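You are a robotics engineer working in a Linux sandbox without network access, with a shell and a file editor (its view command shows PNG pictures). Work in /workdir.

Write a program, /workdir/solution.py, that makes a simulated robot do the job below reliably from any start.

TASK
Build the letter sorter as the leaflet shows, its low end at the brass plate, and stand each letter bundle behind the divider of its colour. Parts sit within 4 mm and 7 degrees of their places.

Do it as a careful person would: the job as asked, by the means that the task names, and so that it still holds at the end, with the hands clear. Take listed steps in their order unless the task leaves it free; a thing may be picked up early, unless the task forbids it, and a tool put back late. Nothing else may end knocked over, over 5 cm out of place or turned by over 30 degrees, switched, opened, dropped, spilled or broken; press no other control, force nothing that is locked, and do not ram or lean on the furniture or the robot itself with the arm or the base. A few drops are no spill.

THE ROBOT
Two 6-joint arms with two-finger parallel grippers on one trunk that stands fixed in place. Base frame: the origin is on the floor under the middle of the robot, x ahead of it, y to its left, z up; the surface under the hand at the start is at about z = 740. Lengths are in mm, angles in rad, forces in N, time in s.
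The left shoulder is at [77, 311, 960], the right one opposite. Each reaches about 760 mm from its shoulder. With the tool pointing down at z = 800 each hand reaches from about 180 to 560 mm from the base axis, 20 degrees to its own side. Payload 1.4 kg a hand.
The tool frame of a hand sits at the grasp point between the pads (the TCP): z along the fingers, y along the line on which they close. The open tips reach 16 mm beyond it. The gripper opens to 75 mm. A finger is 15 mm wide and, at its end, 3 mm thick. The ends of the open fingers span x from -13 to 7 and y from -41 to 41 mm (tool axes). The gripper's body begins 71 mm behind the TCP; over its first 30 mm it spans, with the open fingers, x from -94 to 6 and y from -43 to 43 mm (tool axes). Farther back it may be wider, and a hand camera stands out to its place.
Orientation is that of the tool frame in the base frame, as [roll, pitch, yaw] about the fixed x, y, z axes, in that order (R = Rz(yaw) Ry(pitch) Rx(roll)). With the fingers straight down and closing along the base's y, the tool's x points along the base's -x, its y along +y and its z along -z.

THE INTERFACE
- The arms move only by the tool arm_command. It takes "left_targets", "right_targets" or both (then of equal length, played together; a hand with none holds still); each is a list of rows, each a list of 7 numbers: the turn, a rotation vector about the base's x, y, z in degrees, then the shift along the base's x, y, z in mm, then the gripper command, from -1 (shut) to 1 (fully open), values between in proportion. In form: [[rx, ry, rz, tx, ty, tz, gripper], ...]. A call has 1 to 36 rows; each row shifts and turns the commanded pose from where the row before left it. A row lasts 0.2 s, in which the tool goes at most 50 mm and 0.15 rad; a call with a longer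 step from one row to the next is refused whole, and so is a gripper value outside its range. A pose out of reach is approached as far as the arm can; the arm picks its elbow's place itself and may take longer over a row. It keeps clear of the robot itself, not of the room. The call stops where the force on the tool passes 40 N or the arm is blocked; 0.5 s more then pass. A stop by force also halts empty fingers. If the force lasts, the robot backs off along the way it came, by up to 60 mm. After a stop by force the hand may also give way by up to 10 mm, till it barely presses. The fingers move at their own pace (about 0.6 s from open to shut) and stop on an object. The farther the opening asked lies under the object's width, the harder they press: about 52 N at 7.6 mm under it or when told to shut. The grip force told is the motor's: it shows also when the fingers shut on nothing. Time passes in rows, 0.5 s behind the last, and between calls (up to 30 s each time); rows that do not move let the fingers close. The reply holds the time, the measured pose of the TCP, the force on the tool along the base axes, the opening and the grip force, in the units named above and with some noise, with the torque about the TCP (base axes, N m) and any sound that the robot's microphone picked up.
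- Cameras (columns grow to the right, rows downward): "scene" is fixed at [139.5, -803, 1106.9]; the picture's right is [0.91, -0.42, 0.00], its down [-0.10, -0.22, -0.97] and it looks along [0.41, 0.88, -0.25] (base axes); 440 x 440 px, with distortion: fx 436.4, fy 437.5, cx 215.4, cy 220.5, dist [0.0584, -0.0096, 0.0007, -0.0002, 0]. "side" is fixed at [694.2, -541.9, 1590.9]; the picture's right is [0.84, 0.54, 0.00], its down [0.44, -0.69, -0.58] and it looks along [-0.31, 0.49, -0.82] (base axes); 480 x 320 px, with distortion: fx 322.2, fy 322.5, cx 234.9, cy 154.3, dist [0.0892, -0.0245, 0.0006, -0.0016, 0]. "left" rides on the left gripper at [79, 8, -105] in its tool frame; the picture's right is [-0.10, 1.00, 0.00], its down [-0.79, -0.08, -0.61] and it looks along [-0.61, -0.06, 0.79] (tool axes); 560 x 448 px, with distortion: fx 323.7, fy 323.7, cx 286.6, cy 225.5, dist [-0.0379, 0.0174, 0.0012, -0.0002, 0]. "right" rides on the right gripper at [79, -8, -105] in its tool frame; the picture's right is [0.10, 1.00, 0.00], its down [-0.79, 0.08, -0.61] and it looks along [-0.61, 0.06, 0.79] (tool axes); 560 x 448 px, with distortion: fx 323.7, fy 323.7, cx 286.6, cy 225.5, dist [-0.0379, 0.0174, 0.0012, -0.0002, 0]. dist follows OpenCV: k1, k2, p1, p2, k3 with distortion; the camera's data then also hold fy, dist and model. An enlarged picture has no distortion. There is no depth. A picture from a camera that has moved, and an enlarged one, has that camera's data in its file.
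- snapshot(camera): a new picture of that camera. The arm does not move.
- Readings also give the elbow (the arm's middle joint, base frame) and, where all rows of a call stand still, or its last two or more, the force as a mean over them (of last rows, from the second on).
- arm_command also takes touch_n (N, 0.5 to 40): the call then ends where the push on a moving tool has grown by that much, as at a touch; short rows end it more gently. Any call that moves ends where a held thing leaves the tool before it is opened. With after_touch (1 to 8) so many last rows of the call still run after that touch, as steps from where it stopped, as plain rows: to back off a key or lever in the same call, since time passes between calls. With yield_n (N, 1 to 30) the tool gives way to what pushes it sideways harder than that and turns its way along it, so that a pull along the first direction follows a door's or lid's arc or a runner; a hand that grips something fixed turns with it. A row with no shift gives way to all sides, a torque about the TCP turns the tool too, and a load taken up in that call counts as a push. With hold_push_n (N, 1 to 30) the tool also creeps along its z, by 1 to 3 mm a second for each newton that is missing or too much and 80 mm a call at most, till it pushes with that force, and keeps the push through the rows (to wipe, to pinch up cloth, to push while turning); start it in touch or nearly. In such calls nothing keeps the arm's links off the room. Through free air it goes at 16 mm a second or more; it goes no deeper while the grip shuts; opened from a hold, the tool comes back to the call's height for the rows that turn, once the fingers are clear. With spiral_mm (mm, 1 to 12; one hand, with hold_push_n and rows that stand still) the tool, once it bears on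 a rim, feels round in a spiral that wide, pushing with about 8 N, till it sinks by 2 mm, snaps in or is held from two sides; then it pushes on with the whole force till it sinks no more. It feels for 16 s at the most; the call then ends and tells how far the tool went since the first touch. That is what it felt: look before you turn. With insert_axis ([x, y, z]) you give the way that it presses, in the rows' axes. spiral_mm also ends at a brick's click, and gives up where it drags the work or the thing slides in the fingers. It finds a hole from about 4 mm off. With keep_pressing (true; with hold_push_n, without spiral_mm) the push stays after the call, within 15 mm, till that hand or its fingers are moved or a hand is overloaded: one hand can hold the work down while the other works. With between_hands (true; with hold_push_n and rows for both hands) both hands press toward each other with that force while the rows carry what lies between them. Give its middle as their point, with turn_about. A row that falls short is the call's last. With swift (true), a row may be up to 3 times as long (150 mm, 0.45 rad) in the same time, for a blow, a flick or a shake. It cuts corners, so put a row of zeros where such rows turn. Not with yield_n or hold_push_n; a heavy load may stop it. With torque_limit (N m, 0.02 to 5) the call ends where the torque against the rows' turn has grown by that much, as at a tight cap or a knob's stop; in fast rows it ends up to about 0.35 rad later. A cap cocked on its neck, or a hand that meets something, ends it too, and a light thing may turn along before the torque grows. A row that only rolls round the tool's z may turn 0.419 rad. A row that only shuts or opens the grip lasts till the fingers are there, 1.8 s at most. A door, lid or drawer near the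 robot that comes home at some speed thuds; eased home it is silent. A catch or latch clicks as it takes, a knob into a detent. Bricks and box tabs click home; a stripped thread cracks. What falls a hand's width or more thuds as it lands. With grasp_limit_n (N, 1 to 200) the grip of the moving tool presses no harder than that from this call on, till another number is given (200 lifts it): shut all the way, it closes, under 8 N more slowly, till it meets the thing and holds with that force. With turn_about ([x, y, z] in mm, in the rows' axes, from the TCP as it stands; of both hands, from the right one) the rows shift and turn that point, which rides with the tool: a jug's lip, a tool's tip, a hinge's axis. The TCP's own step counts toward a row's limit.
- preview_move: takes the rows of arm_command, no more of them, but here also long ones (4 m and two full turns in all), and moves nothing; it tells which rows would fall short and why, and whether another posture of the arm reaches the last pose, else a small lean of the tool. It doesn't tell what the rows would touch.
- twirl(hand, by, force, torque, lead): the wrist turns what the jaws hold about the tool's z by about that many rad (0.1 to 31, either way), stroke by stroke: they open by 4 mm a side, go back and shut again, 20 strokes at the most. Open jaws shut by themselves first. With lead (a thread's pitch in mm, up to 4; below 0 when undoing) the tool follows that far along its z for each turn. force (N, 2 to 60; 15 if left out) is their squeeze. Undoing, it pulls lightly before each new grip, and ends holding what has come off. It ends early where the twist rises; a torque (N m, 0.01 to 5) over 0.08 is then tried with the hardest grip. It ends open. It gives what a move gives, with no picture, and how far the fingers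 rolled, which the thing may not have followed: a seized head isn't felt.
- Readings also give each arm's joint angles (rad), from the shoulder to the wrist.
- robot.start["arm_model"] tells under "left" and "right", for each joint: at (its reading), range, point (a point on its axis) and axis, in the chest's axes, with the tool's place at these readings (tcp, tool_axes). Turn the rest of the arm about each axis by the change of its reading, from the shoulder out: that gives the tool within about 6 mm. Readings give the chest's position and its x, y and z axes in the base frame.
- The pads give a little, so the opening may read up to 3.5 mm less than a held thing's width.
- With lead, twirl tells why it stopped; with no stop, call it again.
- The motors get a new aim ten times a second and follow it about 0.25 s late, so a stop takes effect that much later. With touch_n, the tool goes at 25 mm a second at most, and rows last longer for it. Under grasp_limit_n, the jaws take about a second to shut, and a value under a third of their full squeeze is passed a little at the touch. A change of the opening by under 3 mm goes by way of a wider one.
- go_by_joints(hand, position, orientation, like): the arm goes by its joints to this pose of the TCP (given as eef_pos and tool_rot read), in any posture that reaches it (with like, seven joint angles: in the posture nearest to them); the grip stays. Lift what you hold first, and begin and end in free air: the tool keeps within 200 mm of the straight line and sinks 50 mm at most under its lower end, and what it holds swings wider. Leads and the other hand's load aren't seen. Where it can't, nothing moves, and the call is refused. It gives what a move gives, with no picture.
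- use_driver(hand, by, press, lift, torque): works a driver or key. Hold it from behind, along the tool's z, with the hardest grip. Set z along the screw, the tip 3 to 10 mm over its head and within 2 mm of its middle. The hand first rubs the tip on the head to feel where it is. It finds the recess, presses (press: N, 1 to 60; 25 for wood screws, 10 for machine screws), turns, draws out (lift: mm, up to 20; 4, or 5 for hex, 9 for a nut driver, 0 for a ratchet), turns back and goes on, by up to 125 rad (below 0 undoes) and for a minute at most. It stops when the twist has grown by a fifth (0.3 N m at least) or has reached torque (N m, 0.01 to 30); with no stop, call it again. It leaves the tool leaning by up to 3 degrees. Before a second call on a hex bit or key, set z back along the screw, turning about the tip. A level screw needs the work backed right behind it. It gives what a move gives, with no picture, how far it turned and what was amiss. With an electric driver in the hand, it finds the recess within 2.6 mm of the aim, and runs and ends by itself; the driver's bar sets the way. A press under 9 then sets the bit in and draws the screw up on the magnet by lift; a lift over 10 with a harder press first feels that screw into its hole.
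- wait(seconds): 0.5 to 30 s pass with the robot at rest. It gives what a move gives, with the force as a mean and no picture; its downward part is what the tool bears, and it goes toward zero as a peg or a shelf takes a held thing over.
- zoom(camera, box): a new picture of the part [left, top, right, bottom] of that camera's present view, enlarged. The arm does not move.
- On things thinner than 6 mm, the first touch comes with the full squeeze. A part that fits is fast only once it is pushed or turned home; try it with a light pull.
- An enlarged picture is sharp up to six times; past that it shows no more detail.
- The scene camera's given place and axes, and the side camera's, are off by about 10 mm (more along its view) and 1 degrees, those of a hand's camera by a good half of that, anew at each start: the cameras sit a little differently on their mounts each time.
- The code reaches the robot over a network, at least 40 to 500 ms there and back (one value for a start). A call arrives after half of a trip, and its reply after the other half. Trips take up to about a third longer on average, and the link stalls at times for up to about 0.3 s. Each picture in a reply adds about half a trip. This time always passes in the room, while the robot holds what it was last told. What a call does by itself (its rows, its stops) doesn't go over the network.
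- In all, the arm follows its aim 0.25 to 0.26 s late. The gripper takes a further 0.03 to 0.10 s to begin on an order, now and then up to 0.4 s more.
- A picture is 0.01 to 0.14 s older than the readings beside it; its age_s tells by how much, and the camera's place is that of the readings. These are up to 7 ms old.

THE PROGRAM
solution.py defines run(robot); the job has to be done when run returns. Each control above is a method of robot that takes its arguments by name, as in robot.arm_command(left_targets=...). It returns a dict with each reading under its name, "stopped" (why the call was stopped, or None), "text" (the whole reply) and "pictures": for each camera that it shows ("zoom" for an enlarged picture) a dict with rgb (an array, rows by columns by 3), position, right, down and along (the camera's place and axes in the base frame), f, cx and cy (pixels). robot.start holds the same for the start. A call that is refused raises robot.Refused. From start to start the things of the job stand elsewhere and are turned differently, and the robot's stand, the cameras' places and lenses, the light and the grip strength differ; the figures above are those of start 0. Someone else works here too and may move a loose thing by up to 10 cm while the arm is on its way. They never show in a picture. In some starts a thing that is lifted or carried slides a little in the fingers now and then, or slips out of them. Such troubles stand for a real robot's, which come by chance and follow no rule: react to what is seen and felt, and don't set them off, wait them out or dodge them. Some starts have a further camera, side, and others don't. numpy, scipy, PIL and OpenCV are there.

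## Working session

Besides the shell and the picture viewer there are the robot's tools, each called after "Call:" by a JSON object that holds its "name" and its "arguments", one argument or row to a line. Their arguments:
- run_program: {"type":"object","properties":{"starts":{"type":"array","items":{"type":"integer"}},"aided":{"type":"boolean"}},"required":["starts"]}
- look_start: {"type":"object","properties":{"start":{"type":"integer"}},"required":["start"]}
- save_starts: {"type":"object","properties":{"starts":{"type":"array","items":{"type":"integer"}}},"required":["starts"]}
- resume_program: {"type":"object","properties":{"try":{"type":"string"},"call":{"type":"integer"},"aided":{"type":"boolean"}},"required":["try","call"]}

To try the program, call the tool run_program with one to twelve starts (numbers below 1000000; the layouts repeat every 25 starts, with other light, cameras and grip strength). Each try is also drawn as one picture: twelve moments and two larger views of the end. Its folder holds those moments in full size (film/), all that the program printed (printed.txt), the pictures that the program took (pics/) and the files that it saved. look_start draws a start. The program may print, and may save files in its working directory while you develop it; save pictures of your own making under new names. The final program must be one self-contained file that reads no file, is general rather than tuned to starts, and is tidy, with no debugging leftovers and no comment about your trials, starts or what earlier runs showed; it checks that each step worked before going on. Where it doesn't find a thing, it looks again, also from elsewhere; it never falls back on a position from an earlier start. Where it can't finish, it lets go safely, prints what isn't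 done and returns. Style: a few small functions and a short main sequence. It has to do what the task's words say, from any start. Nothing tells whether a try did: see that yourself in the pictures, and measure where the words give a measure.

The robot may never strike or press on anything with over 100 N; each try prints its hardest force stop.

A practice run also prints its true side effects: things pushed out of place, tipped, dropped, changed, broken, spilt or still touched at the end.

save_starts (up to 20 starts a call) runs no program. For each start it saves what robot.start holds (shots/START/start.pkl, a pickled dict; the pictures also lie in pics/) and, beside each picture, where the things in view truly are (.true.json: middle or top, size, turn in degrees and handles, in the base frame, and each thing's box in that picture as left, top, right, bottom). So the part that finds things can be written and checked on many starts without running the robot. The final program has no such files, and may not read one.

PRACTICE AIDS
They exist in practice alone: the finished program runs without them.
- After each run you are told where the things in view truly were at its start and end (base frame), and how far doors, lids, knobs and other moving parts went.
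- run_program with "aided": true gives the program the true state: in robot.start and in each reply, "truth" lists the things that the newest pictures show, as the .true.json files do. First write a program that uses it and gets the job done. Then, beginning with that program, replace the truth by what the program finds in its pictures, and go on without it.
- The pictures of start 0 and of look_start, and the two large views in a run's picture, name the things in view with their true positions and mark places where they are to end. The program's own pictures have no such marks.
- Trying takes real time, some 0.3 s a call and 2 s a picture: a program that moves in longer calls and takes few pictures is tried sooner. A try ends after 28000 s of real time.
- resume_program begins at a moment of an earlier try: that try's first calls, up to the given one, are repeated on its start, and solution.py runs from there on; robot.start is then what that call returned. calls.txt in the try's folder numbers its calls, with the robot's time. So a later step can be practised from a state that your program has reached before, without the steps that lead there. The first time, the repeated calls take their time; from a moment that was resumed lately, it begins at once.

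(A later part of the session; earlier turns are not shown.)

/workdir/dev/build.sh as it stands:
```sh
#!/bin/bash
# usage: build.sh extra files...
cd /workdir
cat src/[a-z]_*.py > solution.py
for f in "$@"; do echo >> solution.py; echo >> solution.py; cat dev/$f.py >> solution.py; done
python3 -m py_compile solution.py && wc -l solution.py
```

```bash
cd /workdir; cat src/h_fetch.py
```

```text
# ---------------------------------------------------------------- fetching a part that has fallen

def unexplained(view, scene, part):
    """For a view's coarse cells: the depth of what is known to be there, and how much better each stuff would suit."""
    (maps, rays), eye = view.coarse(), view.T[:3, 3]
    known = [thing for thing in scene.things if thing is not part]
    solids = solids_of(known) + [scene.table()] + [(shape, view.T @ T) for shape, T in view.riders]
    depths = np.array([first_hit(eye, rays, [solid]) for solid in solids])
    stuffs = [np.unique(thing.shape.samples[:, 12]).astype(int) for thing in known] + [[STUFF.index('table')]] * 2
    expected = np.array([maps[own].max(0) for own in stuffs])[depths.argmin(0), np.arange(len(rays))]
    gains = maps - np.where(np.isfinite(depths.min(0)), expected, 1)
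    gains[:, -1] = 0
    return depths.min(0), gains


def colour_merit(views, scene, part):
    """A measure of how much of the unexplained colour a part would account for, by its turns and its middle's places."""
    clues, spots = [(view, *unexplained(view, scene, part)) for view in views], part.shape.spots

    def merit(turns, places):
        R, total = turns.as_matrix().swapaxes(1, 2), 0
        points, normals = (spots[:, :3] - part.middle) @ R + places[:, None], spots[:, 3:6] @ R
        for view, depth, gains in clues:
            cells, away = view.cells(points), (points - view.T[:3, 3]) @ view.T[:3, 2]
            area = (normals * (view.T[:3, 3] - points)).sum(-1).clip(0) / away ** 3
            total += (gains[spots[:, 6].astype(int), cells] * area * (away < depth[cells] + 4)).sum(1)
        return total
    return merit


def likely_rests(views, scene, part):
    """Poses of a part, flat or aslant and near where it was, that suit the colours in the views."""
    merit, random, count = colour_merit(views, scene, part), scene.random, 4000

    def lowest(turns):
        return TABLE - ((part.corners - part.middle) @ turns.as_matrix()[:, 2].T).min(0)

    for flat, T in product((True, False, False), (part.T, scene.holder_of(part).T @ part.slot)):
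        angles = random.random((count, 3)) * 360
        angles[:, :2] = (0, 90) if flat else angles[:, :2]
        turns = Rotation.from_euler('yxz', angles, degrees=True)
        heights = lowest(turns) + random.choice([0, 10, 24, 24, 100 * random.random()], count)
        places = np.c_[apply(T, part.middle)[:2] + random.normal(0, 70, (count, 2)), heights]
        for spread in (16, 12, 9, 7, 5, 4, 3, 2):
            best = np.argsort(-merit(turns, places))[:60].repeat(20)
            wobble = random.normal(0, spread, (2, len(best), 3))
            turns = Rotation.from_rotvec(wobble[0] * (Z if flat else .7), degrees=True) * turns[best]
            places = places[best] + wobble[1]
            places[:, 2] = np.maximum(places[:, 2], lowest(turns))
        best = merit(turns, places).argmax()
        for flip in (0 * Z, 180 * X, 180 * Y, 180 * Z):
            yield pose(places[best], turns[best].as_rotvec(degrees=True)) @ pose(turn=flip) @ pose(-part.middle)


def lettering(view, scene, part):
    """How much more lettering the view shows in the upper half of a bundle's band than in the lower."""
    z, x = np.mgrid[9:82:2, -32:33:2]
    face = np.full(x.shape, 12 * np.sign(apply(inv(part.T), view.T[:3, 3])[1]))
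    points = apply(part.T, np.stack([x, face, z], -1))
    free = ~view.hidden(points.reshape(-1, 3), solids_of(scene.things)).reshape(x.shape)
    roughness = abs(np.gradient(np.log(view.colours(view.project(points)).sum(-1) + 12), axis=1))
    return ((roughness - .03) * free * np.sign(z - 45)).sum()


def make_out(views, scene, part):
    """Finds how a fallen part lies: the pose, resting on something, at which the views show most of its edges."""
    holder, trials = scene.holder_of(part), [(0, part.T)]
    others = solids_of(other for other in scene.parts if other is not part)
    around = others + solids_of(scene.bases) + [scene.table()]
    toppled = [holder.T @ part.slot @ pose((0, aside, 15 + abs(tilt) / 30), tilt * X)
               for aside in (-20, 0, 20) for tilt in (-90, -50, -20, 20, 50, 90)]
    for T in [holder.T @ part.slot, scene.plinth.T @ part.place, *toppled, *likely_rests(views, scene, part)]:
        part.T = T
        share = best_fit(views, [part], scene.things, (part, T, (6, 6, 6, 12, 12, 12), None), (30, 10, 4), (8, 4))
        shown = sum(len(visible_edges(view, part.shape, part.T, solids_of(scene.things))) for view in views)
        points = apply(part.T, part.shape.points())
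        possible = clearance(points, around).min() < 6 < np.median(clearance(points, others)) + 3
        trials.append(((share - .5) * shown * possible, part.T))
    evidence, found = max(trials, key=lambda trial: trial[0])
    part.T = found if evidence > 15 else trials[0][1]
    if evidence <= 15:
        raise Trouble(f'the {part.name} cannot be found')
    if part.kind == 'bundle' and sum(lettering(view, scene, part) for view in views) < 0:
        part.T = part.T @ pose(part.size[2] * Z, 180 * Y)
    for (base, seat), turn in product(((holder, part.slot), (scene.plinth, part.place)), (0, 180)):
        if near(part.T, base.T @ seat @ pose(turn=turn * Z), 8, 7):
            part.base, part.seat = base, seat @ pose(turn=turn * Z)


def locate(scene, part):
    """Looks from three places for a part that has fallen, and notes how it lies."""
    spot, views = np.r_[apply(part.T, part.middle)[:2], TABLE + 40], []
    hand, bases = scene.hands[int(spot[1] < 0)], sorted(scene.bases, key=lambda base: norm(base.T[:3, 3] - spot))
    spot[0] = min(spot[0], (spot[0] + bases[0].T[0, 3]) / 2)  # the nearest base has to show too
    eyes = np.mgrid[100:spot[0] - 20:40, -250:251:50, 1040:1101:30].reshape(3, -1).T + spot[1] * Y
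    poses = np.array([hand.aimed(eye, spot) for eye in eyes])
    cost = scene.shuffled(norm(eyes - spot, axis=1) + 20 * np.maximum(0, 10 - hand.reach(poses)), 40)
    stand_back(scene.other(hand), scene)
    hand.opening = 75
    for _ in range(3):
        hand.travel(poses[cost.argmin()], scene.headroom())
        cost += 2 * np.maximum(0, 220 - norm(eyes - eyes[cost.argmin()], axis=1))
        if not views:
            with suppress(Lost):
                sight(hand, scene, bases[1])
            views.append(sight(hand, scene, bases[0]))
        elif lock(hand, view := hand.look(), scene, bases[0]) > SEEN:
            views.append(view)
    make_out(views, scene, part)


def rim_grips(part, depth):
    """Grips from all round a part's rim, and their awkwardness."""
    samples, solid = part.shape.samples, [(part.shape, np.eye(4))]
    rows = list(zip(*grips_on(part))) if depth == part.depth else []
    for x, _, z, *_, out_x, _, out_z in samples[(samples[:, 10] > .9) & (abs(samples[:, 7]) < .1)][::4, :9]:
        for lean, way in product(range(-40, 41, 20), (0, 180)):
            grip = pose((x, 0, z), Y * bearing((-out_z, -out_x))) @ pose(depth * Z, lean * Y) @ pose(turn=way * Z)
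            if clearance(apply(grip, [(-9, 0, 5), (12, 0, 5), (0, 0, 18)]), solid).max() < 0:
                rows.append((grip, abs(lean) / 20 + norm(grip[:3, 3] - part.middle) / 25))
    (grips, cost), aloft = columns(rows), pose(2 * TABLE * Z)
    free = room_for_hand(aloft @ grips, part.wide, [(part.shape, aloft)])
    return grips[free], cost[free]


def loose_grips(part):
    """Rim grips, deep or shallow and aslant, and pinches across the edges of a board: each with its slant and cost."""
    rows = [(grip, np.eye(4), cost) for grip, cost in zip(*rim_grips(part, part.depth))]
    for (grip, cost), slant in product(zip(*rim_grips(part, 2)), (0, -22, 22)):
        rows.append((grip, pose(7 * Z, slant * X) @ pose(-7 * Z), cost + 6 + abs(slant) / 2))
    for (spot, turn), side, way in product(PINCHES.get(part.kind, ()), (-90, 90), (0, 180)):
        rows.append((pose(spot, side * X) @ pose(turn=(turn + way) * Z) @ pose((1, 0, -9.5)), np.eye(4), 14))
    return columns(rows)


def gap_on_the_way(tool, opening, solids):
    """How near the hand comes to the solids on its way in along the fingers."""
    hand, way = hand_shape(opening, bulky=True), [tool @ pose(-back * Z) for back in (0, 30, 70, 110)]
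    gap = clearance(np.concatenate([apply(T, hand.points()) for T in way]), solids).min()
    points = np.concatenate([apply(T, shape.points()) for shape, T in solids])
    return min(gap, clearance(points, [(hand, T) for T in way]).min()) if gap > 0 else gap


def alone_between_fingers(scene, part, tool, opening):
    """Whether the fingers would close on no other part."""
    space = apply(tool, np.mgrid[-20:10:7, -opening / 2:opening / 2:3, -14:17:5].reshape(3, -1).T)
    return clearance(space, solids_of(other for other in scene.parts if other is not part)).min() > 2


def with_room(merits, gap, ample):
    """The merits of the better choices, less what each lacks of an ample gap. Those with hardly any gap drop out."""
    rated = np.full(len(merits), -np.inf)
    for index in np.argsort(-merits)[:500]:
        if merits[index] > max(rated.max() - 4, -70) and (share := min(1, gap(index) / ample)) > .3:
            rated[index] = merits[index] - 20 * (1 - share)
    return rated


def best_places(hand, scene, part, grips):
    """For each grip on a part: the pose on the plinth that the hand can best give it, and the reach in hand there."""
    places, fits = room_on_plinth(scene, part, grips)
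    reach = np.where(fits, spare_reach(hand, scene.plinth.T @ places[:, None] @ grips), -200)
    return places[reach.argmax(0)], reach.max(0)


def best_fetch(scene, part):
    """The merit, the hand, the grip, its slant and the opening with which a fallen part is best picked up."""
    (grips, slants, cost), solids = loose_grips(part), solids_of(scene.things) + [scene.table()]
    tools, pinch = part.T @ grips @ slants, abs(grips[:, 1, 1]) < .5
    openings = np.where(pinch, PINCH_WIDTH.get(part.kind, 0) + (4 if part.kind == 'divider' else 12), part.wide)
    cost, backed = scene.shuffled(cost + 12 * tools[:, 2, 2], 3), np.where(pinch[:, None, None], tools, tools @ pose(-70 * Z))
    merits = np.array([spare_reach(hand, tools, backed) - cost
                       + 12 * (best_places(hand, scene, part, grips)[1] > 0) for hand in scene.hands])

    def gap(index):
        if not alone_between_fingers(scene, part, tools[index], openings[index]):
            return 0
        return gap_on_the_way(tools[index] @ pose(-13 * Z * pinch[index]), openings[index], solids) + scene.leeway()

    rated = with_room(merits.max(0) + 10 * scene.troubles, gap, 4)
    best = rated.argmax()
    return rated[best], scene.hands[merits[:, best].argmax()], grips[best], slants[best], openings[best]


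def way_to_rim(scene, part, base):
    """The next push on a bundle that lies flat on a base: first till it overhangs the far rim, then till it tips."""
    way = max((X, -X, Y, -Y), key=lambda way: base.T[0, :3] @ way)
    length = abs(base.size @ way) / 2 + 7 - apply(inv(base.T) @ part.T, part.middle) @ way
    shift = base.T[:3, :3] @ way * np.clip(length if length < 20 else length - 10, 3, 70)
    path = apply(part.T, part.shape.points()) + np.linspace(6 * Z, 6 * Z + shift, 8)[:, None]
    around = solids_of(thing for thing in scene.things if thing is not part)
    if part.kind != 'bundle' or abs(part.T[2, 1]) < .98 or path[..., 2].min() < TABLE + 20 or clearance(path, around).min() < 0:
        raise Trouble(f'the {part.name} lies where it cannot be gripped')
    return shift


def pushing_poses(hand, scene, part, shift):
    """The poses at which the shut fingers begin and end a push on a flat bundle's edge."""
    middle, fingers = apply(part.T, part.middle) - 4 * Z, hand_shape(0).points()
    around, rows = solids_of(thing for thing in scene.things if thing is not part), []
    for lean, back, turn in product(sorted(range(-24, 25, 6), key=abs), range(90, 50, -2), (90, -90)):
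        start = pose(middle - back * unit(shift), (bearing(shift) + turn) * Z) @ DOWN @ pose(turn=lean * X) @ pose(-16 * Z)
        gap = clearance(apply(start, fingers), solids_of([part])).min()
        if gap < 9 and min(gap, gap_on_the_way(start, 0, around) if gap > 0 else 0) + scene.leeway() > 3:
            rows.append((start, shifted(start, shift + gap * unit(shift))))
    if not rows:
        raise Trouble(f'there is no room to push the {part.name}')
    return max(rows, key=lambda row: spare_reach(hand, *row))


def push_to_rim(scene, part):
    """Pushes a bundle that lies flat on a base toward the rim, so that a finger can get under it."""
    middle = apply(part.T, part.middle)
    hand, base = scene.hands[int(middle[1] < 0)], min(scene.bases, key=lambda base: clearance(middle, solids_of([base])))
    shift = way_to_rim(scene, part, base)
    start, end, lying = inv(base.T) @ [*pushing_poses(hand, scene, part, shift), part.T]
    stand_back(scene.other(hand), scene)
    hand.opening = 0
    hand.travel(base.T @ start, scene.headroom())
    home_in(hand, lambda: shifted(base.T @ start, 30 * Z), lambda: sight(hand, scene, base), 2)
    hand.go(base.T @ start, pace=5)
    for _ in range(8):
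        rest = step_to(hand.T, base.T @ end)[3:]
        if rest @ unit(shift) < 1.5 or not near(hand.read, hand.aim, 15, 5):
            break
        step = rest * min(.8, 25 / norm(rest))
        hand.go(shifted(hand.T, step), pace=4)
        part.T = shifted(base.T @ lying, (shift - rest + step) * (1, 1, 0))
        with suppress(Lost):
            sight(hand, scene, base)
    hand.relax()
    hand.go(shifted(hand.T, 60 * Z - 5 * unit(shift)), pace=6)


def descend(hand, scene, goal):
    """Travels to above the goal, and comes down toward it as far as there is ample room."""
    hand.travel(goal, scene.headroom())
    solids = solids_of(scene.things) + [scene.table()]
    way = [shifted(goal, up * Z) for up in np.arange(0, hand.T[2, 3] - goal[2, 3] - 15, 15)[::-1]]
    if free := list(takewhile(lambda T: gap_on_the_way(T, hand.opening, solids) > 25, way)):
        hand.go(free[-1], pace=20)


def take_loose(hand, scene, part, grip, opening):
    """Takes a part that stands in no base, after a look at it from aside."""
    tool, hand.opening = part.T @ grip, opening
    away = 2 * unit(tool[:3, 3] - apply(scene.other(hand).T, -120 * Z)) + (0, hand.side, 1)
    asides = [tool @ pose((0, aside * np.sign(away @ tool[:3, 1]), -100)) for aside in (80, 55, 30, 0)]
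    descend(hand, scene, max(asides, key=lambda T: min(hand.reach(T), -10)))
    eye_on(hand, scene, part, (4, 4, 4, 14, 14, 14))
    descend(hand, scene, part.T @ grip @ pose(-80 * Z))
    out = -(part.T @ grip)[:3, 2]
    try:
        hand.hold = take(hand, scene, part, grip, out)
    except Trouble:
        hand.go(shifted(hand.T, 40 * out))
        raise
    hand.part = part


def check_hold(hand, scene):
    """Looks how the part sits in the hand; it may have swung about the line on which the fingers close."""
    part = hand.part
    with suppress(Missing):  # edge on, it may show too little of itself
        eye_on(hand, scene, part, (*(2 + 10 * abs(hand.hold[1, :3])), 6, 6, 6))
        hand.hold = stepped(hand.hold, step_to(hand.hold, inv(hand.T) @ part.T) * BETWEEN_PADS)
    hand.carry_along()


def meeting(giver, scene, part):
    """The pose in the air in which a part is best handed over, and the grip by which the other hand takes it."""
    taker, (grips, cost), count = scene.other(giver), rim_grips(part, part.depth), 20000
    holding = [(hand_shape(giver.width, bulky=True), inv(giver.hold))]
    worth = np.maximum(best_places(taker, scene, part, grips)[1], -40) - scene.shuffled(cost, 5)
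    worth = with_room(worth, lambda i: gap_on_the_way(grips[i], part.wide, holding), 70)
    poses, trials = np.tile(np.eye(4), (count, 1, 1)), []
    poses[:, :3, :3] = Rotation.from_quat(scene.random.normal(size=(count, 4))).as_matrix()
    poses[:, :3, 3] = scene.random.uniform((250, -100, 60), (480, 100, 180), (count, 3)) + scene.headroom() * Z
    for best in np.argsort(-worth)[:12]:
        given, taken = poses @ inv(giver.hold), poses @ grips[best]
        outline = np.r_[apply(inv(giver.hold), giver.outline()), apply(grips[best], HAND_CORNERS)]
        too_low = (poses[:, 2, :3] @ outline.T).min(1) + poses[:, 2, 3] < scene.headroom()
        between_wrists = ((given - taken) @ WRIST)[:, 1] * giver.side
        merit = spare_reach(giver, given, given @ pose(-70 * Z)) + spare_reach(taker, taken, taken @ pose(-100 * Z)) + worth[best]
        merit += np.minimum(between_wrists, 350) / 10 - 15 * (given + taken)[:, 2, 2] - 500 * too_low
        trials.append((merit.max(), poses[merit.argmax()], grips[best]))
    merit, T, grip = max(trials, key=lambda trial: trial[0])
    if merit == -np.inf:
        raise Trouble(f'the {part.name} leaves no room for the other hand')
    return T, grip


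def hand_over(giver, scene, part):
    """Passes a part to the other hand."""
    taker = scene.other(giver)
    stand_back(taker, scene)
    T, grip = meeting(giver, scene, part)
    giver.travel(T @ inv(giver.hold), scene.headroom())
    check_hold(giver, scene)
    take_loose(taker, scene, part, grip, part.wide)
    let_go(giver, part, -giver.T[:3, 2])
    stand_back(giver, scene)


def fetch(scene, part):
    """Finds a fallen part, and picks it up unless it stands in a base."""
    for _ in range(5):
        locate(scene, part)
        if part.base:
            return
        merit, hand, grip, slant, opening = best_fetch(scene, part)
        if merit > -np.inf:
            stand_back(scene.other(hand), scene)
            take_loose(hand, scene, part, grip @ slant, opening)
            hand.hold = slant @ hand.hold
            return
        push_to_rim(scene, part)
    raise Trouble(f'the {part.name} lies where it cannot be gripped')


def retrieve(scene, part):
    """Gets hold of a fallen part, and passes it from hand to hand till it is held so that it can go in."""
    if not scene.hand_with(part):
        fetch(scene, part)
    for _ in range(3):
        if hand := scene.hand_with(part):
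            hand.go(hand.raised(hand.T, scene.headroom()), pace=8)
            check_hold(hand, scene)
            (place,), (reach,) = best_places(hand, scene, part, inv(hand.hold)[None])
            if reach < -30 - 30 * scene.leeway():
                hand_over(hand, scene, part)
                continue
            part.place = place
        part.fallen = False
        return
    raise Trouble(f'the {part.name} is not held so that it can go in')
```

```bash
cd /workdir; awk '($1>=226 && $1<=256)' runs/050_start14/log.txt | grep -v "!! build\|recover\|slide None\|!! follow" | cut -c1-160; ls runs/050_start20/ | grep -E "ov_19[3-7]"
```

```text
226  354     follow l 4 -> [328.3 0.1 899.6] lag [0 0 0 -2.7 -1.7 -0.5] F [0 1 -0]
227  354   sight r plinth 0.93 (9 7 8 9 9 9 9) e [1.3 2 1.6 0.7 -4.2 -1.6] err [-5.5 -4.2] 1.3
227  354  build yellow divider
227  354   slide board holder [0 0 0 70 0 0]
228  360    follow l 18 -> [336.4 296.4 962.7] lag [-0.3 -0.1 -0.4 -0.8 -2.6 -0.2] F [1 0 0]
228  360    take left yellow divider x 0 lean 0
229  360     sight l board 0.85 (8 9) e [1.3 0.3 -1.3 1 -6.6 -3.3] err [1.8 -1.7] 1.2
230  364     follow l 6 -> [341.6 287.4 870.4] lag [0.5 -0.2 0.2 0.2 1.4 -2.7] F [0 1 1]
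231  364     sight l board 0.70 (6 7) e [1.2 1.1 -1.3 -0.2 -6.7 -0.4] err [-1.8 -1.7] 1.6
232  365     follow l 2 -> [338.2 286.6 866.9] lag [0.3 -0.1 0.4 -0.4 1.3 -1.7] F [-1 0 0]
233  365     sight l board 0.71 (7 6) e [1.3 1 -1.3 0 -6.6 -1] err [-2 -2.6] 1.4
234  368     follow l 3 -> [339.3 287.3 808.1] lag [0.1 0.2 0.3 -1.4 0.9 -2] F [0 0 0]
235  369     grip l 0 -> 3.3
235  369    take width 3.3 off [-0.1 0.3 -0.2 0.2 1.4 0.4]
236  371    follow l 1 -> [344.5 289 807] lag [-0.3 -4.2 -0.3 18.4 -0.8 -0.3] F [-6 -4 10]
237  373    follow l 1 -> [347.2 289.1 806.9] lag [-0.6 -9.5 -0.5 40.7 -1.5 3.1] F [-7 -3 10]
238  375    follow l 1 -> [349.6 290 806.2] lag [-0.5 -15.1 -0.8 63.3 -3.1 7.3] F [-12 -5 19]
239  376    STOPPED stopped in row 6 (left hand): the force on the tool passed its limit at 41 N (the readings are from after the stop); the commanded pose is n
240  377    follow l 1 -> [344 290.2 806.7] lag [-0.1 0 0.1 -0.1 -0.1 0] F [-1 -1 4]
240  377    let_go
241  379     grip l 16.0 -> 15.8
242  381     follow l 4 -> [352.1 289.4 876.4] lag [0.1 1.8 0 -8.2 0.7 2.3] F [1 0 0]
243  381    sight l board 0.77 (7 9) e [1.1 0.9 -1.3 0 -6.9 -1.2] err [-2.1 -1] 0.8
243  381   slide dragged [0 0 0 -68.1 4.9 0]
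243  381   slide board holder [0 0 0 70 0 0]
244  389    follow l 10 -> [345.8 286.1 963.5] lag [0.4 1.8 -0.2 -8.6 1 1.4] F [-1 1 -0]
244  389    take left yellow divider x 0 lean 0
245  389     sight l board 0.81 (7 9) e [0.8 0.6 -1.3 0.6 -7.4 -1.7] err [-1.1 -3.5] 0.6
246  392     follow l 6 -> [344.9 283.3 868] lag [-0.1 0.2 0.2 1.2 1.1 -0] F [0 0 0]
247  392     sight l board 0.78 (7 8) e [1 0.9 -1.3 0 -7 -0.6] err [-3 -1.9] 0.7
248  394     follow l 4 -> [343.5 287.5 807.1] lag [-0.2 -0.2 0.3 2.3 -1 0.4] F [0 0 -0]
249  396     grip l 0 -> 2.8
249  396    take width 2.8 off [0.4 0 0 0.8 0.4 0.8]
250  398    follow l 1 -> [361 287.6 807.9] lag [-0.5 -1.9 0 9.8 -1.1 0.1] F [-3 0 -2]
251  400    follow l 1 -> [373.9 289.3 807.2] lag [-0.8 -4.9 -0.4 21.9 -3 -0.1] F [-6 1 1]
252  401    follow l 1 -> [385.1 288.3 806.9] lag [-1 -7.9 -0.8 35.7 -3.4 0.4] F [-8 1 4]
253  403    follow l 1 -> [404.8 288.1 806.8] lag [-1 -9.1 -1.1 40.9 -4.2 1.6] F [-10 0 5]
254  404    follow l 1 -> [413.4 287.6 806.9] lag [-1.1 -9.2 -1.3 41.7 -4.7 3.2] F [-7 0 3]
255  404    sight l board 0.66 (6 9) e [1.3 1.3 -1.3 -0.7 -6.5 -0.6] err [0.1 0.6] 1.1
256  406    follow l 1 -> [410.2 289.1 806.9] lag [-0.1 -0.3 -0.1 1.9 -0.4 0.3] F [-1 0 2]
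256  406    let_go
ov_193_s0.jpg
ov_194_w0.jpg
ov_194_w1.jpg
ov_197_s0.jpg
```

View /workdir/runs/050_start20/ov_197_s0.jpg

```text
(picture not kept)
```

```bash
cd /workdir; cat src/e_see.py src/f_plan.py
```

```text
# ---------------------------------------------------------------- finding things

LOOSE_VIEW = (3, 3, 3, 14, 14, 14)  # spreads of beliefs: degrees about, then mm along, a thing's own x, y and z
PLAY = (2.5, .3, .6, 3, 1.2, .4)
SEEN, FOUND = .55, .64  # the share of its edges that a thing must show where it is expected, and elsewhere
WHOLE_TABLE = [(x, y) for x in (400, 550) for y in range(-375, 376, 150)]
VANTAGES = [((170, 190, 1130), (400, 150)), ((230, 330, 1130), (500, 30)), ((250, 330, 1150), (480, 330))]


class Lost(Trouble):
    """A base is not where it was last seen."""

    def __init__(self, base):
        super().__init__(f'the {base.name} is not where it was')
        self.base = base


class Missing(Trouble):
    """A part is not where it should be."""

    def __init__(self, part):
        super().__init__(f'the {part.name} is not where it should be')
        self.part = part


def calibrate(hand):
    """Finds the camera's cast from the table's colour, and how it sits on the hand from the fingers' outlines."""
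    view = hand.look()
    rgb = view.colours(view.project(np.mgrid[360:700:8, -500:500:8, TABLE:TABLE + 1][..., 0].T)).reshape(-1, 3)
    cast = np.ones(3)
    for _ in range(6):
        weight = likeness(rgb * cast, STUFF.index('table')) ** .3
        cast = TABLE_COLOUR / np.average(rgb, axis=0, weights=weight)
    hand.balance = hand.balance * cast
    view.T, view.rgb, view.riders = hand.given_mount, view.rgb * np.float32(cast), []
    fingers = SimpleNamespace(shape=finger_outlines(), T=np.eye(4))
    share = fit([view], [fingers], [], [(view, view.T, (.6, .6, .6, 6, 6, 9), None)], (60, 12, 4))
    if share > .75:
        hand.mount = view.T
    return share > .75


def standing(scene, base):
    """The beliefs that the parts on a base stand at their seats."""
    return [(part, part.upright(), PLAY, None) for part in scene.group(base)[1:]]


def lock(hand, view, scene, base):
    """Fits the view to a base and its parts, and returns the share of their edges that it shows."""
    group, solids = scene.group(base), scene.things + [scene.other(hand)]
    loose = (view, view.T, LOOSE_VIEW, None)
    share = best_fit([view], group, solids, loose, (5, 5, 4), (40, 10, 4))
    if share < .35:
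        return share
    fit([view], group, solids, [loose], (4,))
    for belief in standing(scene, base):
        if belief[0].share < .7:
            best_fit([view], belief[:1], solids, belief, (4,), (18, 8, 4), (40, 10, 4))
    return fit([view], group, solids, [loose] + standing(scene, base), (4, 4))


def likely_poses(view, scene, base, yaws):
    """The poses of a base on the table at which its colours and those of its parts match the view best."""
    (maps, rays), eye = view.coarse(), view.T[:3, 3]
    maps[:, view.hidden(eye + 500 * (rays - eye), [])] = maps[:, -1] = .25
    grid = np.mgrid[-72:73:12, -72:73:12, :1].reshape(3, -1).T
    taken, found = np.array([other.T[:3, 3] for other in scene.bases if other is not base]), []
    for T in (on_table(*centre, yaw) for centre in WHOLE_TABLE for yaw in yaws):
        solids = [(thing.shape, T @ thing.seat) for thing in scene.group(base)]
        spots = np.concatenate([np.c_[apply(at, shape.spots[:, :3]), shape.spots[:, 3:6] @ at[:3, :3].T,
                                      shape.spots[:, 6]] for shape, at in solids])
        weight = (spots[:, 3:6] * unit(eye - spots[:, :3])).sum(1)
        seen = weight > .15
        seen[seen] = ~pierced(eye, spots[seen, :3], solids)
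        stuff, weight = spots[seen, 6].astype(int), weight[seen]
        weight *= 1 / weight.sum() + 1 / np.bincount(stuff, weight)[stuff] / len(set(stuff))  # rare colours count more
        score = maps[stuff, view.cells(spots[seen, :3] + grid[:, None])] @ weight
        score *= norm(T[:3, 3] + grid[:, None] - taken, axis=-1).min(1) > 160
        found.append((score.max(), shifted(T, grid[score.argmax()])))
    chosen = []
    for _, T in sorted(found, key=lambda item: -item[0]):
        if sum(norm((T - other)[:3, 3]) < 80 for other in chosen) < 6:
            chosen.append(T)
    return chosen[:12]


def adopt(hand, view, scene, base):
    """Takes the hand's height and tilt from a fitted view, and the base's place on the table."""
    change = stepped(view.T, -step_to(hand.T @ hand.mount, view.T) * FLAT) @ inv(view.T)
    scene.move(base, change @ base.T)
    view.T = change @ view.T
    hand.seen_from(view)


def search(hand, view, scene, base, yaws):
    """Looks for a base all over the table and tells whether the view shows it."""
    group, camera, trials = scene.group(base), view.T, []
    before = [thing.T for thing in group]
    for T in likely_poses(view, scene, base, yaws):
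        place_all([view] + group, [camera] + [T @ thing.seat for thing in group])
        trials.append((lock(hand, view, scene, base), view.T, [thing.T for thing in group]))
        if len(trials) > 3 and max(trial[0] for trial in trials) > .8:
            break
    share, view.T, poses = max(trials, key=lambda trial: trial[0])
    place_all(group, poses if share > FOUND else before)
    if share > FOUND:
        adopt(hand, view, scene, base)
    return share > FOUND


def credible(hand, view):
    """Whether a fitted view has the hand's tilt and height anywhere near its readings."""
    error = step_to(hand.read @ hand.mount, view.T)
    return norm(error[:2]) < 10 and abs(error[5]) < 30


def sight(hand, scene, base, focus=None):
    """A fitted view of a base through the hand's camera."""
    view = hand.look(focus)
    if lock(hand, view, scene, base) < SEEN or not credible(hand, view):
        raise Lost(base)
    adopt(hand, view, scene, base)
    return view


def stand_back(hand, scene, vantage=-1):
    """Takes the hand up to a vantage; the last one is the farthest out of the way."""
    (x, y, z), (ahead, aside) = VANTAGES[vantage]
    hand.travel(hand.aimed((x, y * hand.side, z), (ahead, aside * hand.side, TABLE + 20)), scene.headroom())


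def find(hand, scene, base, yaws):
    """Looks over the whole table for a base, from one vantage after the other."""
    for vantage in range(len(VANTAGES)):
        stand_back(hand, scene, vantage)
        if search(hand, hand.look(), scene, base, yaws):
            return
    raise Trouble(f'the {base.name} cannot be found')


def find_again(scene, base):
    for hand in sorted(scene.hands, key=lambda hand: hand.side * hand.T[1, 3]):
        stand_back(hand, scene)
        hand.error = np.zeros(6)
    hand = min(scene.hands, key=lambda hand: 1000 * bool(hand.part) - hand.side * base.T[1, 3])
    hand.opening = 75
    find(hand, scene, base, bearing(base.T[:, 0]) + np.arange(-48, 49, 8))


def square_up(scene):
    """Has the right hand find the plinth too, and turns the scene so that both hands are seen where they are read."""
    (left, right), plinth, by_left = scene.hands, scene.plinth, scene.plinth.T
    find(right, scene, plinth, bearing(by_left[:, 0]) + np.arange(-16, 17, 8))
    seen, read = np.array([inv(by_left) @ left.T, inv(plinth.T) @ right.T]), np.array([left.read, right.read])
    T = on_table(0, 0, bearing((read[0] - read[1])[:, 3]) - bearing((seen[0] - seen[1])[:, 3]))
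    T[:2, 3] = (read - T @ seen)[:, :2, 3].mean(0)
    scene.move(plinth, T)
    for hand, relative in zip(scene.hands, seen):
        hand.error = step_to(hand.read, T @ relative)


def table_front(view, plinth):
    """How near to the robot the table reaches in front of the plinth."""
    start = apply(plinth.T, plinth.corners)[:, 0].min() - 15
    points = np.mgrid[start:150:-3, -150:151:10, TABLE:TABLE + 1][:, :, :, 0].transpose(1, 2, 0) + plinth.T[1, 3] * Y
    pixels = view.project(points)
    on_table_top = ((likeness(view.colours(pixels), STUFF.index('table')) > .2) & view.inside(pixels)).mean(1) > .4
    return points[np.argmin(on_table_top), 0, 0]


def end_face(end):
    """Points on an end face of the plinth, and which of them the brass plate would cover."""
    points = np.array([(x, -107, z) for x in np.r_[-84:-44:4, -28:29:4, 48:85:4] for z in (8, 12, 16)])
    return apply(end, points), abs(points[:, 0]) < 30


def plain_sight(eye, end, scene):
    """How squarely an eye sees an end face of the plinth, or zero where too much of it is hidden."""
    points, on_plate = end_face(end)
    free = ~pierced(eye, points, solids_of(scene.things))
    return -end[:3, 1] @ unit(eye - points.mean(0)) * (min(free[on_plate].mean(), free[~on_plate].mean()) > .6)


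def face_brass_plate(scene):
    """Looks at an end of the plinth and turns its frame so that the brass plate is at -y."""
    plinth = scene.plinth
    eyes = [(hand, np.array([x, y * hand.side, 1070])) for hand in scene.hands
            for x in (150, 250, 350) for y in (150, 250, 350, 420)]
    sights = [(hand, eye, turn) for hand, eye in eyes for turn in (0, 180)
              if hand.reach(hand.aimed(eye, plinth.T[:3, 3])) > 0]
    sights.sort(key=lambda s: -plain_sight(s[1], plinth.T @ pose(turn=s[2] * Z), scene))
    for hand, eye, turn in sights[:6]:
        hand.travel(hand.aimed(eye, plinth.T[:3, 3]), scene.headroom())
        sight(hand, scene, plinth)
        view = sight(hand, scene, plinth, apply(plinth.T, plinth.corners))
        points, on_plate = end_face(plinth.T @ pose(turn=turn * Z))
        free = ~view.hidden(points, solids_of(scene.things))
        yellowness = -tint(view.colours(view.project(points)[None])[0])[:, 1]
        stand_back(hand, scene)
        if min((free & on_plate).sum(), (free & ~on_plate).sum()) > 12:
            brass = np.median(yellowness[free & on_plate]) - np.median(yellowness[free & ~on_plate])
            if not .06 < brass < .14:
                plinth.T = plinth.T @ pose(turn=(turn if brass > .1 else turn + 180) * Z)
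                return
    raise Trouble('the brass plate cannot be made out')


def survey(scene):
    (left, right), (boards, letters, plinth) = scene.hands, scene.bases
    for hand in scene.hands:
        if not any(stand_back(hand, scene, vantage) or calibrate(hand) for vantage in range(len(VANTAGES))):
            raise Trouble(f'the {hand.name} camera does not show its fingers')
    find(left, scene, plinth, range(0, 180, 8))
    square_up(scene)
    find(left, scene, boards, range(0, 360, 8))
    find(right, scene, letters, range(0, 360, 8))
    scene.front = table_front(sight(left, scene, plinth), plinth)
    face_brass_plate(scene)


# ---------------------------------------------------------------- choosing grips and places

AMPLE = 20  # mm of reach in hand beyond which more is of no use
OVERHANG = {'plinth': 10, 'holder': 60}  # how far a corner may be slid past the table's edge; a holder is taken back later


def grips_on(thing):
    """Tool poses in a thing's frame, and their awkwardness. The plinth is held by the strip beside a groove."""
    if thing.kind == 'plinth':
        spots = [pose((side * 77.6, along, 28), 90 * Z) for side in (-1, 1) for along in (-65, 0, 65)]
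    elif thing.kind == 'rail':
        spots = [pose((x + 20, 0, max(38, top - thing.depth))) for x, top in zip(SLOT_X, STEP_Z[1:])]
    else:
        spots = [pose((x, 0, thing.size[2] - thing.depth)) for x in range(-66, 67, 22) if abs(x) < thing.size[0] / 2 - 12]
    leans = (0,) if thing.kind == 'plinth' else range(-40, 51, 10)
    return columns((spot @ pose(turn=way * Z) @ DOWN @ pose(turn=-lean * Y), abs(lean) / 8 + norm(spot[:2, 3]) / 25)
                   for spot in spots for way in (0, 180) for lean in leans)


def room_for_hand(tools, opening, solids):
    """Whether the hand touches none of the solids, at each of the tool poses."""
    points = np.concatenate([apply(T, shape.samples[::2, :3]) for shape, T in solids])
    points, hand = points[points[:, 2] > TABLE + 30], hand_shape(opening, bulky=True)
    return np.array([clearance(points[norm(points - T[:3, 3], axis=1) < 170], [(hand, T)]).min(initial=9) > 1.2
                     for T in tools], bool)


def others_then(scene, part):
    """The other parts as solids, as they stand when it is the part's turn. One that leans in its slot will give way."""
    index = scene.parts.index(part)
    built = [(other.shape, scene.plinth.T @ other.place) for other in scene.parts[:index]]
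    return built + [(other.shape, other.upright()) for other in scene.parts[index + 1:]]


def room_on_plinth(scene, part, grips):
    """The poses that a part may have on the plinth, and for each of them which of the grips can put it there."""
    places = np.array([part.place] + [part.place @ pose(turn=180 * Z)] * (part.kind != 'rail'))
    solids = others_then(scene, part) + solids_of([scene.plinth])
    fits = np.tile((abs(grips[:, 1, 1]) > .9) & (grips[:, 2, 2] < -.4) & (grips[:, 2, 3] > 30), (len(places), 1))
    for place, some in zip(places, fits):
        some[some] = room_for_hand(scene.plinth.T @ place @ grips[some], part.release, solids)
    return places, fits


def ways_to_put(scene, part):
    """The grips on a part that leave room at both ends, the poses on the plinth that they lead to, their cost."""
    (grips, cost), T = grips_on(part), part.upright()
    free = room_for_hand(T @ grips, part.opening(), others_then(scene, part) + [(part.shape, T)])
    places, fits = room_on_plinth(scene, part, grips)
    place, grip = np.nonzero(fits & free)
    if not len(grip):
        raise Trouble(f'there is no room to grip the {part.name}')
    return grips[grip], places[place], cost[grip]


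def spare_reach(hand, *tools):
    """The least reach in hand at the tool poses and a little above them; a lack of it counts threefold."""
    margins = [hand.reach(shifted(T, up * Z)) for T in tools for up in (0, 40)]
    least = np.min(np.broadcast_arrays(*margins), axis=0)
    return np.minimum(least, AMPLE) + 2 * np.minimum(least, 0)


def home_of(holder):
    """As a solid, the core of the place where a holder stood. It has to stay free for the holder's return."""
    core, corner = Shape(), (holder.size / 2 - 32) * (1, 1, 0)
    core.box(-corner, corner + 20 * Z)
    return core, stepped(holder.T, -holder.dragged)


def can_slide(scene, base, step):
    """Whether a base stays on the table and off the others when it is slid by the step."""
    rim = base.shape.samples[::3, :3] * (1, 1, 0) + 10 * Z
    others = solids_of(other for other in scene.bases if other is not base)
    others += [home_of(holder) for holder in scene.holders if holder is not base]
    path = np.array([apply(stepped(base.T, step * share), rim) for share in np.linspace(0, 1, 8)])
    gaps, limit = clearance(path, others).min(1), scene.front - OVERHANG[base.kind]
    return path[-1, :, 0].min() > min(limit, path[0, :, 0].min()) and gaps.min() >= min(7, gaps[0] - 1)


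def best_slide(scene, base, turns, xs, merit):
    """The slide of a base that is worth the most, by the merit of the changes of pose; None if it best stays."""
    steps = np.array([(0, 0, turn, x, y, 0) for turn in turns for x in xs for y in range(-45, 46, 15)])
    steps = steps[[not step.any() or can_slide(scene, base, step) for step in steps]]
    changes = np.array([stepped(base.T, step) @ inv(base.T) for step in steps])
    effort = norm(steps * (0, 0, 5, 1, 2, 0), axis=1)
    best = np.argmin(effort / 25 + 8 * (effort > 0) - merit(changes[:, None]))
    return steps[best] if effort[best] else None


def plinth_slide(scene):
    """The slide that brings the places of all parts that are still to be put in into reach."""
    def merit(changes):
        total = sum(spare_reach(hand, changes[:, 0] @ scene.plinth.T @ hand.part.place @ inv(hand.hold))
                    for hand in scene.hands if hand.part)
        for part in scene.parts:
            if part.base in scene.holders:
                grips, places, cost = ways_to_put(scene, part)
                drawn_near = shifted(part.T, -X * max(0, part.T[0, 3] - 480))
                reach = spare_reach(scene.hand_for(part), drawn_near @ grips, changes @ scene.plinth.T @ places @ grips)
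                total += (reach - cost / 4).max(1)
        return total / len(scene.group(scene.plinth))
    return best_slide(scene, scene.plinth, range(-30, 31, 10), range(-220, 61, 10), merit)


def holder_slide(scene, part):
    """The slide of its holder that brings a part into reach; for the last part, that takes the holder back."""
    hand, holder, (grips, places, cost) = scene.hand_for(part), part.base, ways_to_put(scene, part)

    def reach(changes):
        past_edge = np.array([scene.front - apply(change @ holder.T, holder.corners)[:, 0].min() for change in changes[:, 0]])
        merits = spare_reach(hand, changes @ part.T @ grips) + spare_reach(hand, scene.plinth.T @ places @ grips) - cost / 4
        return merits.max(1) - np.maximum(0, past_edge - 20)

    def nearness(changes):
        astray = holder.dragged + [step_to(holder.T, change @ holder.T) for change in changes[:, 0]]
        return -norm(astray[:, 2:5], axis=1) - 100 * (abs(astray[:, 2]) > 20)

    if scene.group(holder) != [holder, part]:
        return best_slide(scene, holder, [0], range(-220, 221, 10), reach)
    if norm(holder.dragged[2:5]) > 25:
        return best_slide(scene, holder, [0, -10, 10], range(-220, 221, 10), nearness)


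def best_way(scene, part):
    """The grip on a part, and the pose on the plinth that it then gets."""
    hand, (grips, places, cost) = scene.hand_for(part), ways_to_put(scene, part)
    reach = .6 * spare_reach(hand, part.T @ grips) + spare_reach(hand, scene.plinth.T @ places @ grips)
    best = np.argmax(reach - scene.shuffled(cost, 2))
    return grips[best], places[best]


def best_handle(scene, base, step):
    """The hand, the thing and the grip by which a base is slid: its nearest part, or else the bare plinth itself."""
    thing = min(scene.group(base)[1:] or [base], key=lambda part: part.T[0, 3] + 1000 * (part.kind == 'bundle'))
    grips, cost = grips_on(thing)
    start, end = thing.T @ grips, stepped(base.T, step) @ inv(base.T) @ thing.T @ grips
    bystanders = [base] + [part for part in scene.parts if part.base is not base]
    for tools, things in ((start, scene.parts), (end, bystanders)):
        cost += 100 * ~room_for_hand(tools, thing.opening() + 4, solids_of(things))
    hands, cost = scene.hands if base is scene.plinth else [scene.hand_for(thing)], scene.shuffled(cost, 2)
    merits = np.array([spare_reach(hand, start, end) - cost - abs(start[:, 1, 3] - hand.shoulder[1]) / 100
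                       - 1000 * bool(hand.part) for hand in hands])
    which, best = np.unravel_index(merits.argmax(), merits.shape)
    return hands[which], thing, grips[best]


def lookout(hand, scene, place, tool):
    """A pose from which the hand's camera sees a part at its place at a slant, well away from the tool that holds it."""
    target = apply(place, 50 * Z)
    eyes = np.mgrid[120:461:30, 220:491:30, 1020:1101:40].reshape(3, -1).T * (1, hand.side, 1)
    poses = np.array([hand.aimed(eye, target) for eye in eyes])
    slant = np.degrees(np.arccos(abs(unit((eyes - target)[:, :2]) @ place[:2, 1])))
    room = [norm((apply(T, HAND_CORNERS)[:, None] - apply(tool, HAND_CORNERS))[..., :2], axis=-1).min() for T in poses]
    cost = abs(slant - 45) + norm(eyes - target, axis=1) / 8 + norm(poses[:, :3, 3] - hand.T[:3, 3], axis=1) / 30
    cost += np.interp(room, (0, 100, 140), (1000, 30, 0)) + 20 * np.maximum(0, 10 - hand.reach(poses))
    return poses[np.argmin(scene.shuffled(cost, 30))]
```

```bash
cd /workdir; cat dev/drops3.py; dev/build.sh dbg drops3
```

```text
# ---- practice drops early in the carry, for each part from a random one on
_D = SimpleNamespace(done=set(), rng=None, first=None)
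_command0 = Hand.command
def _command(hand, steps):
    sc = _S.scene
    if hand.part and not hand.part.fallen and len(steps) > 11 and hand.opening == 0:
        if _D.rng is None:
            _D.rng = np.random.default_rng(int(abs(sc.plinth.T[0, 3] * 1e4)))
            _D.first = int(_D.rng.choice([0, 0, 1, 3, 4, 5, 6, 7, 7, 9]))
        i = sc.parts.index(hand.part)
        if i >= _D.first and i not in _D.done:
            _D.done.add(i); k = int(_D.rng.integers(1, 8)); steps = list(steps)
            op = [0] * k + [hand.width + 10] * 2
            rows = [[*map(float, s), o / 37.5 - 1] for s, o in zip(steps, op)]
            hand.note(hand.robot.arm_command(**{hand.name + '_targets': rows}))
            for s in steps[:k + 2]: hand.aim = stepped(hand.aim, s)
            hand.grip(0); print('PD', _S.n, hand.part.name, k); L('PRACTICE DROP', hand.part.name)
            raise Trouble('dropped')
    return _command0(hand, steps)
Hand.command = _command
import builtins as _bi
_P = []
def print(*a, **k):
    s = ' '.join(map(str, a))
    if k or not ('dropped' in s or _P[-1:] == [s] or s.startswith('Not in')): _bi.print(s.replace('Trouble: the ', ' ') if not k else s, **k)
    if not k: _P.append(s)
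1947 solution.py
```

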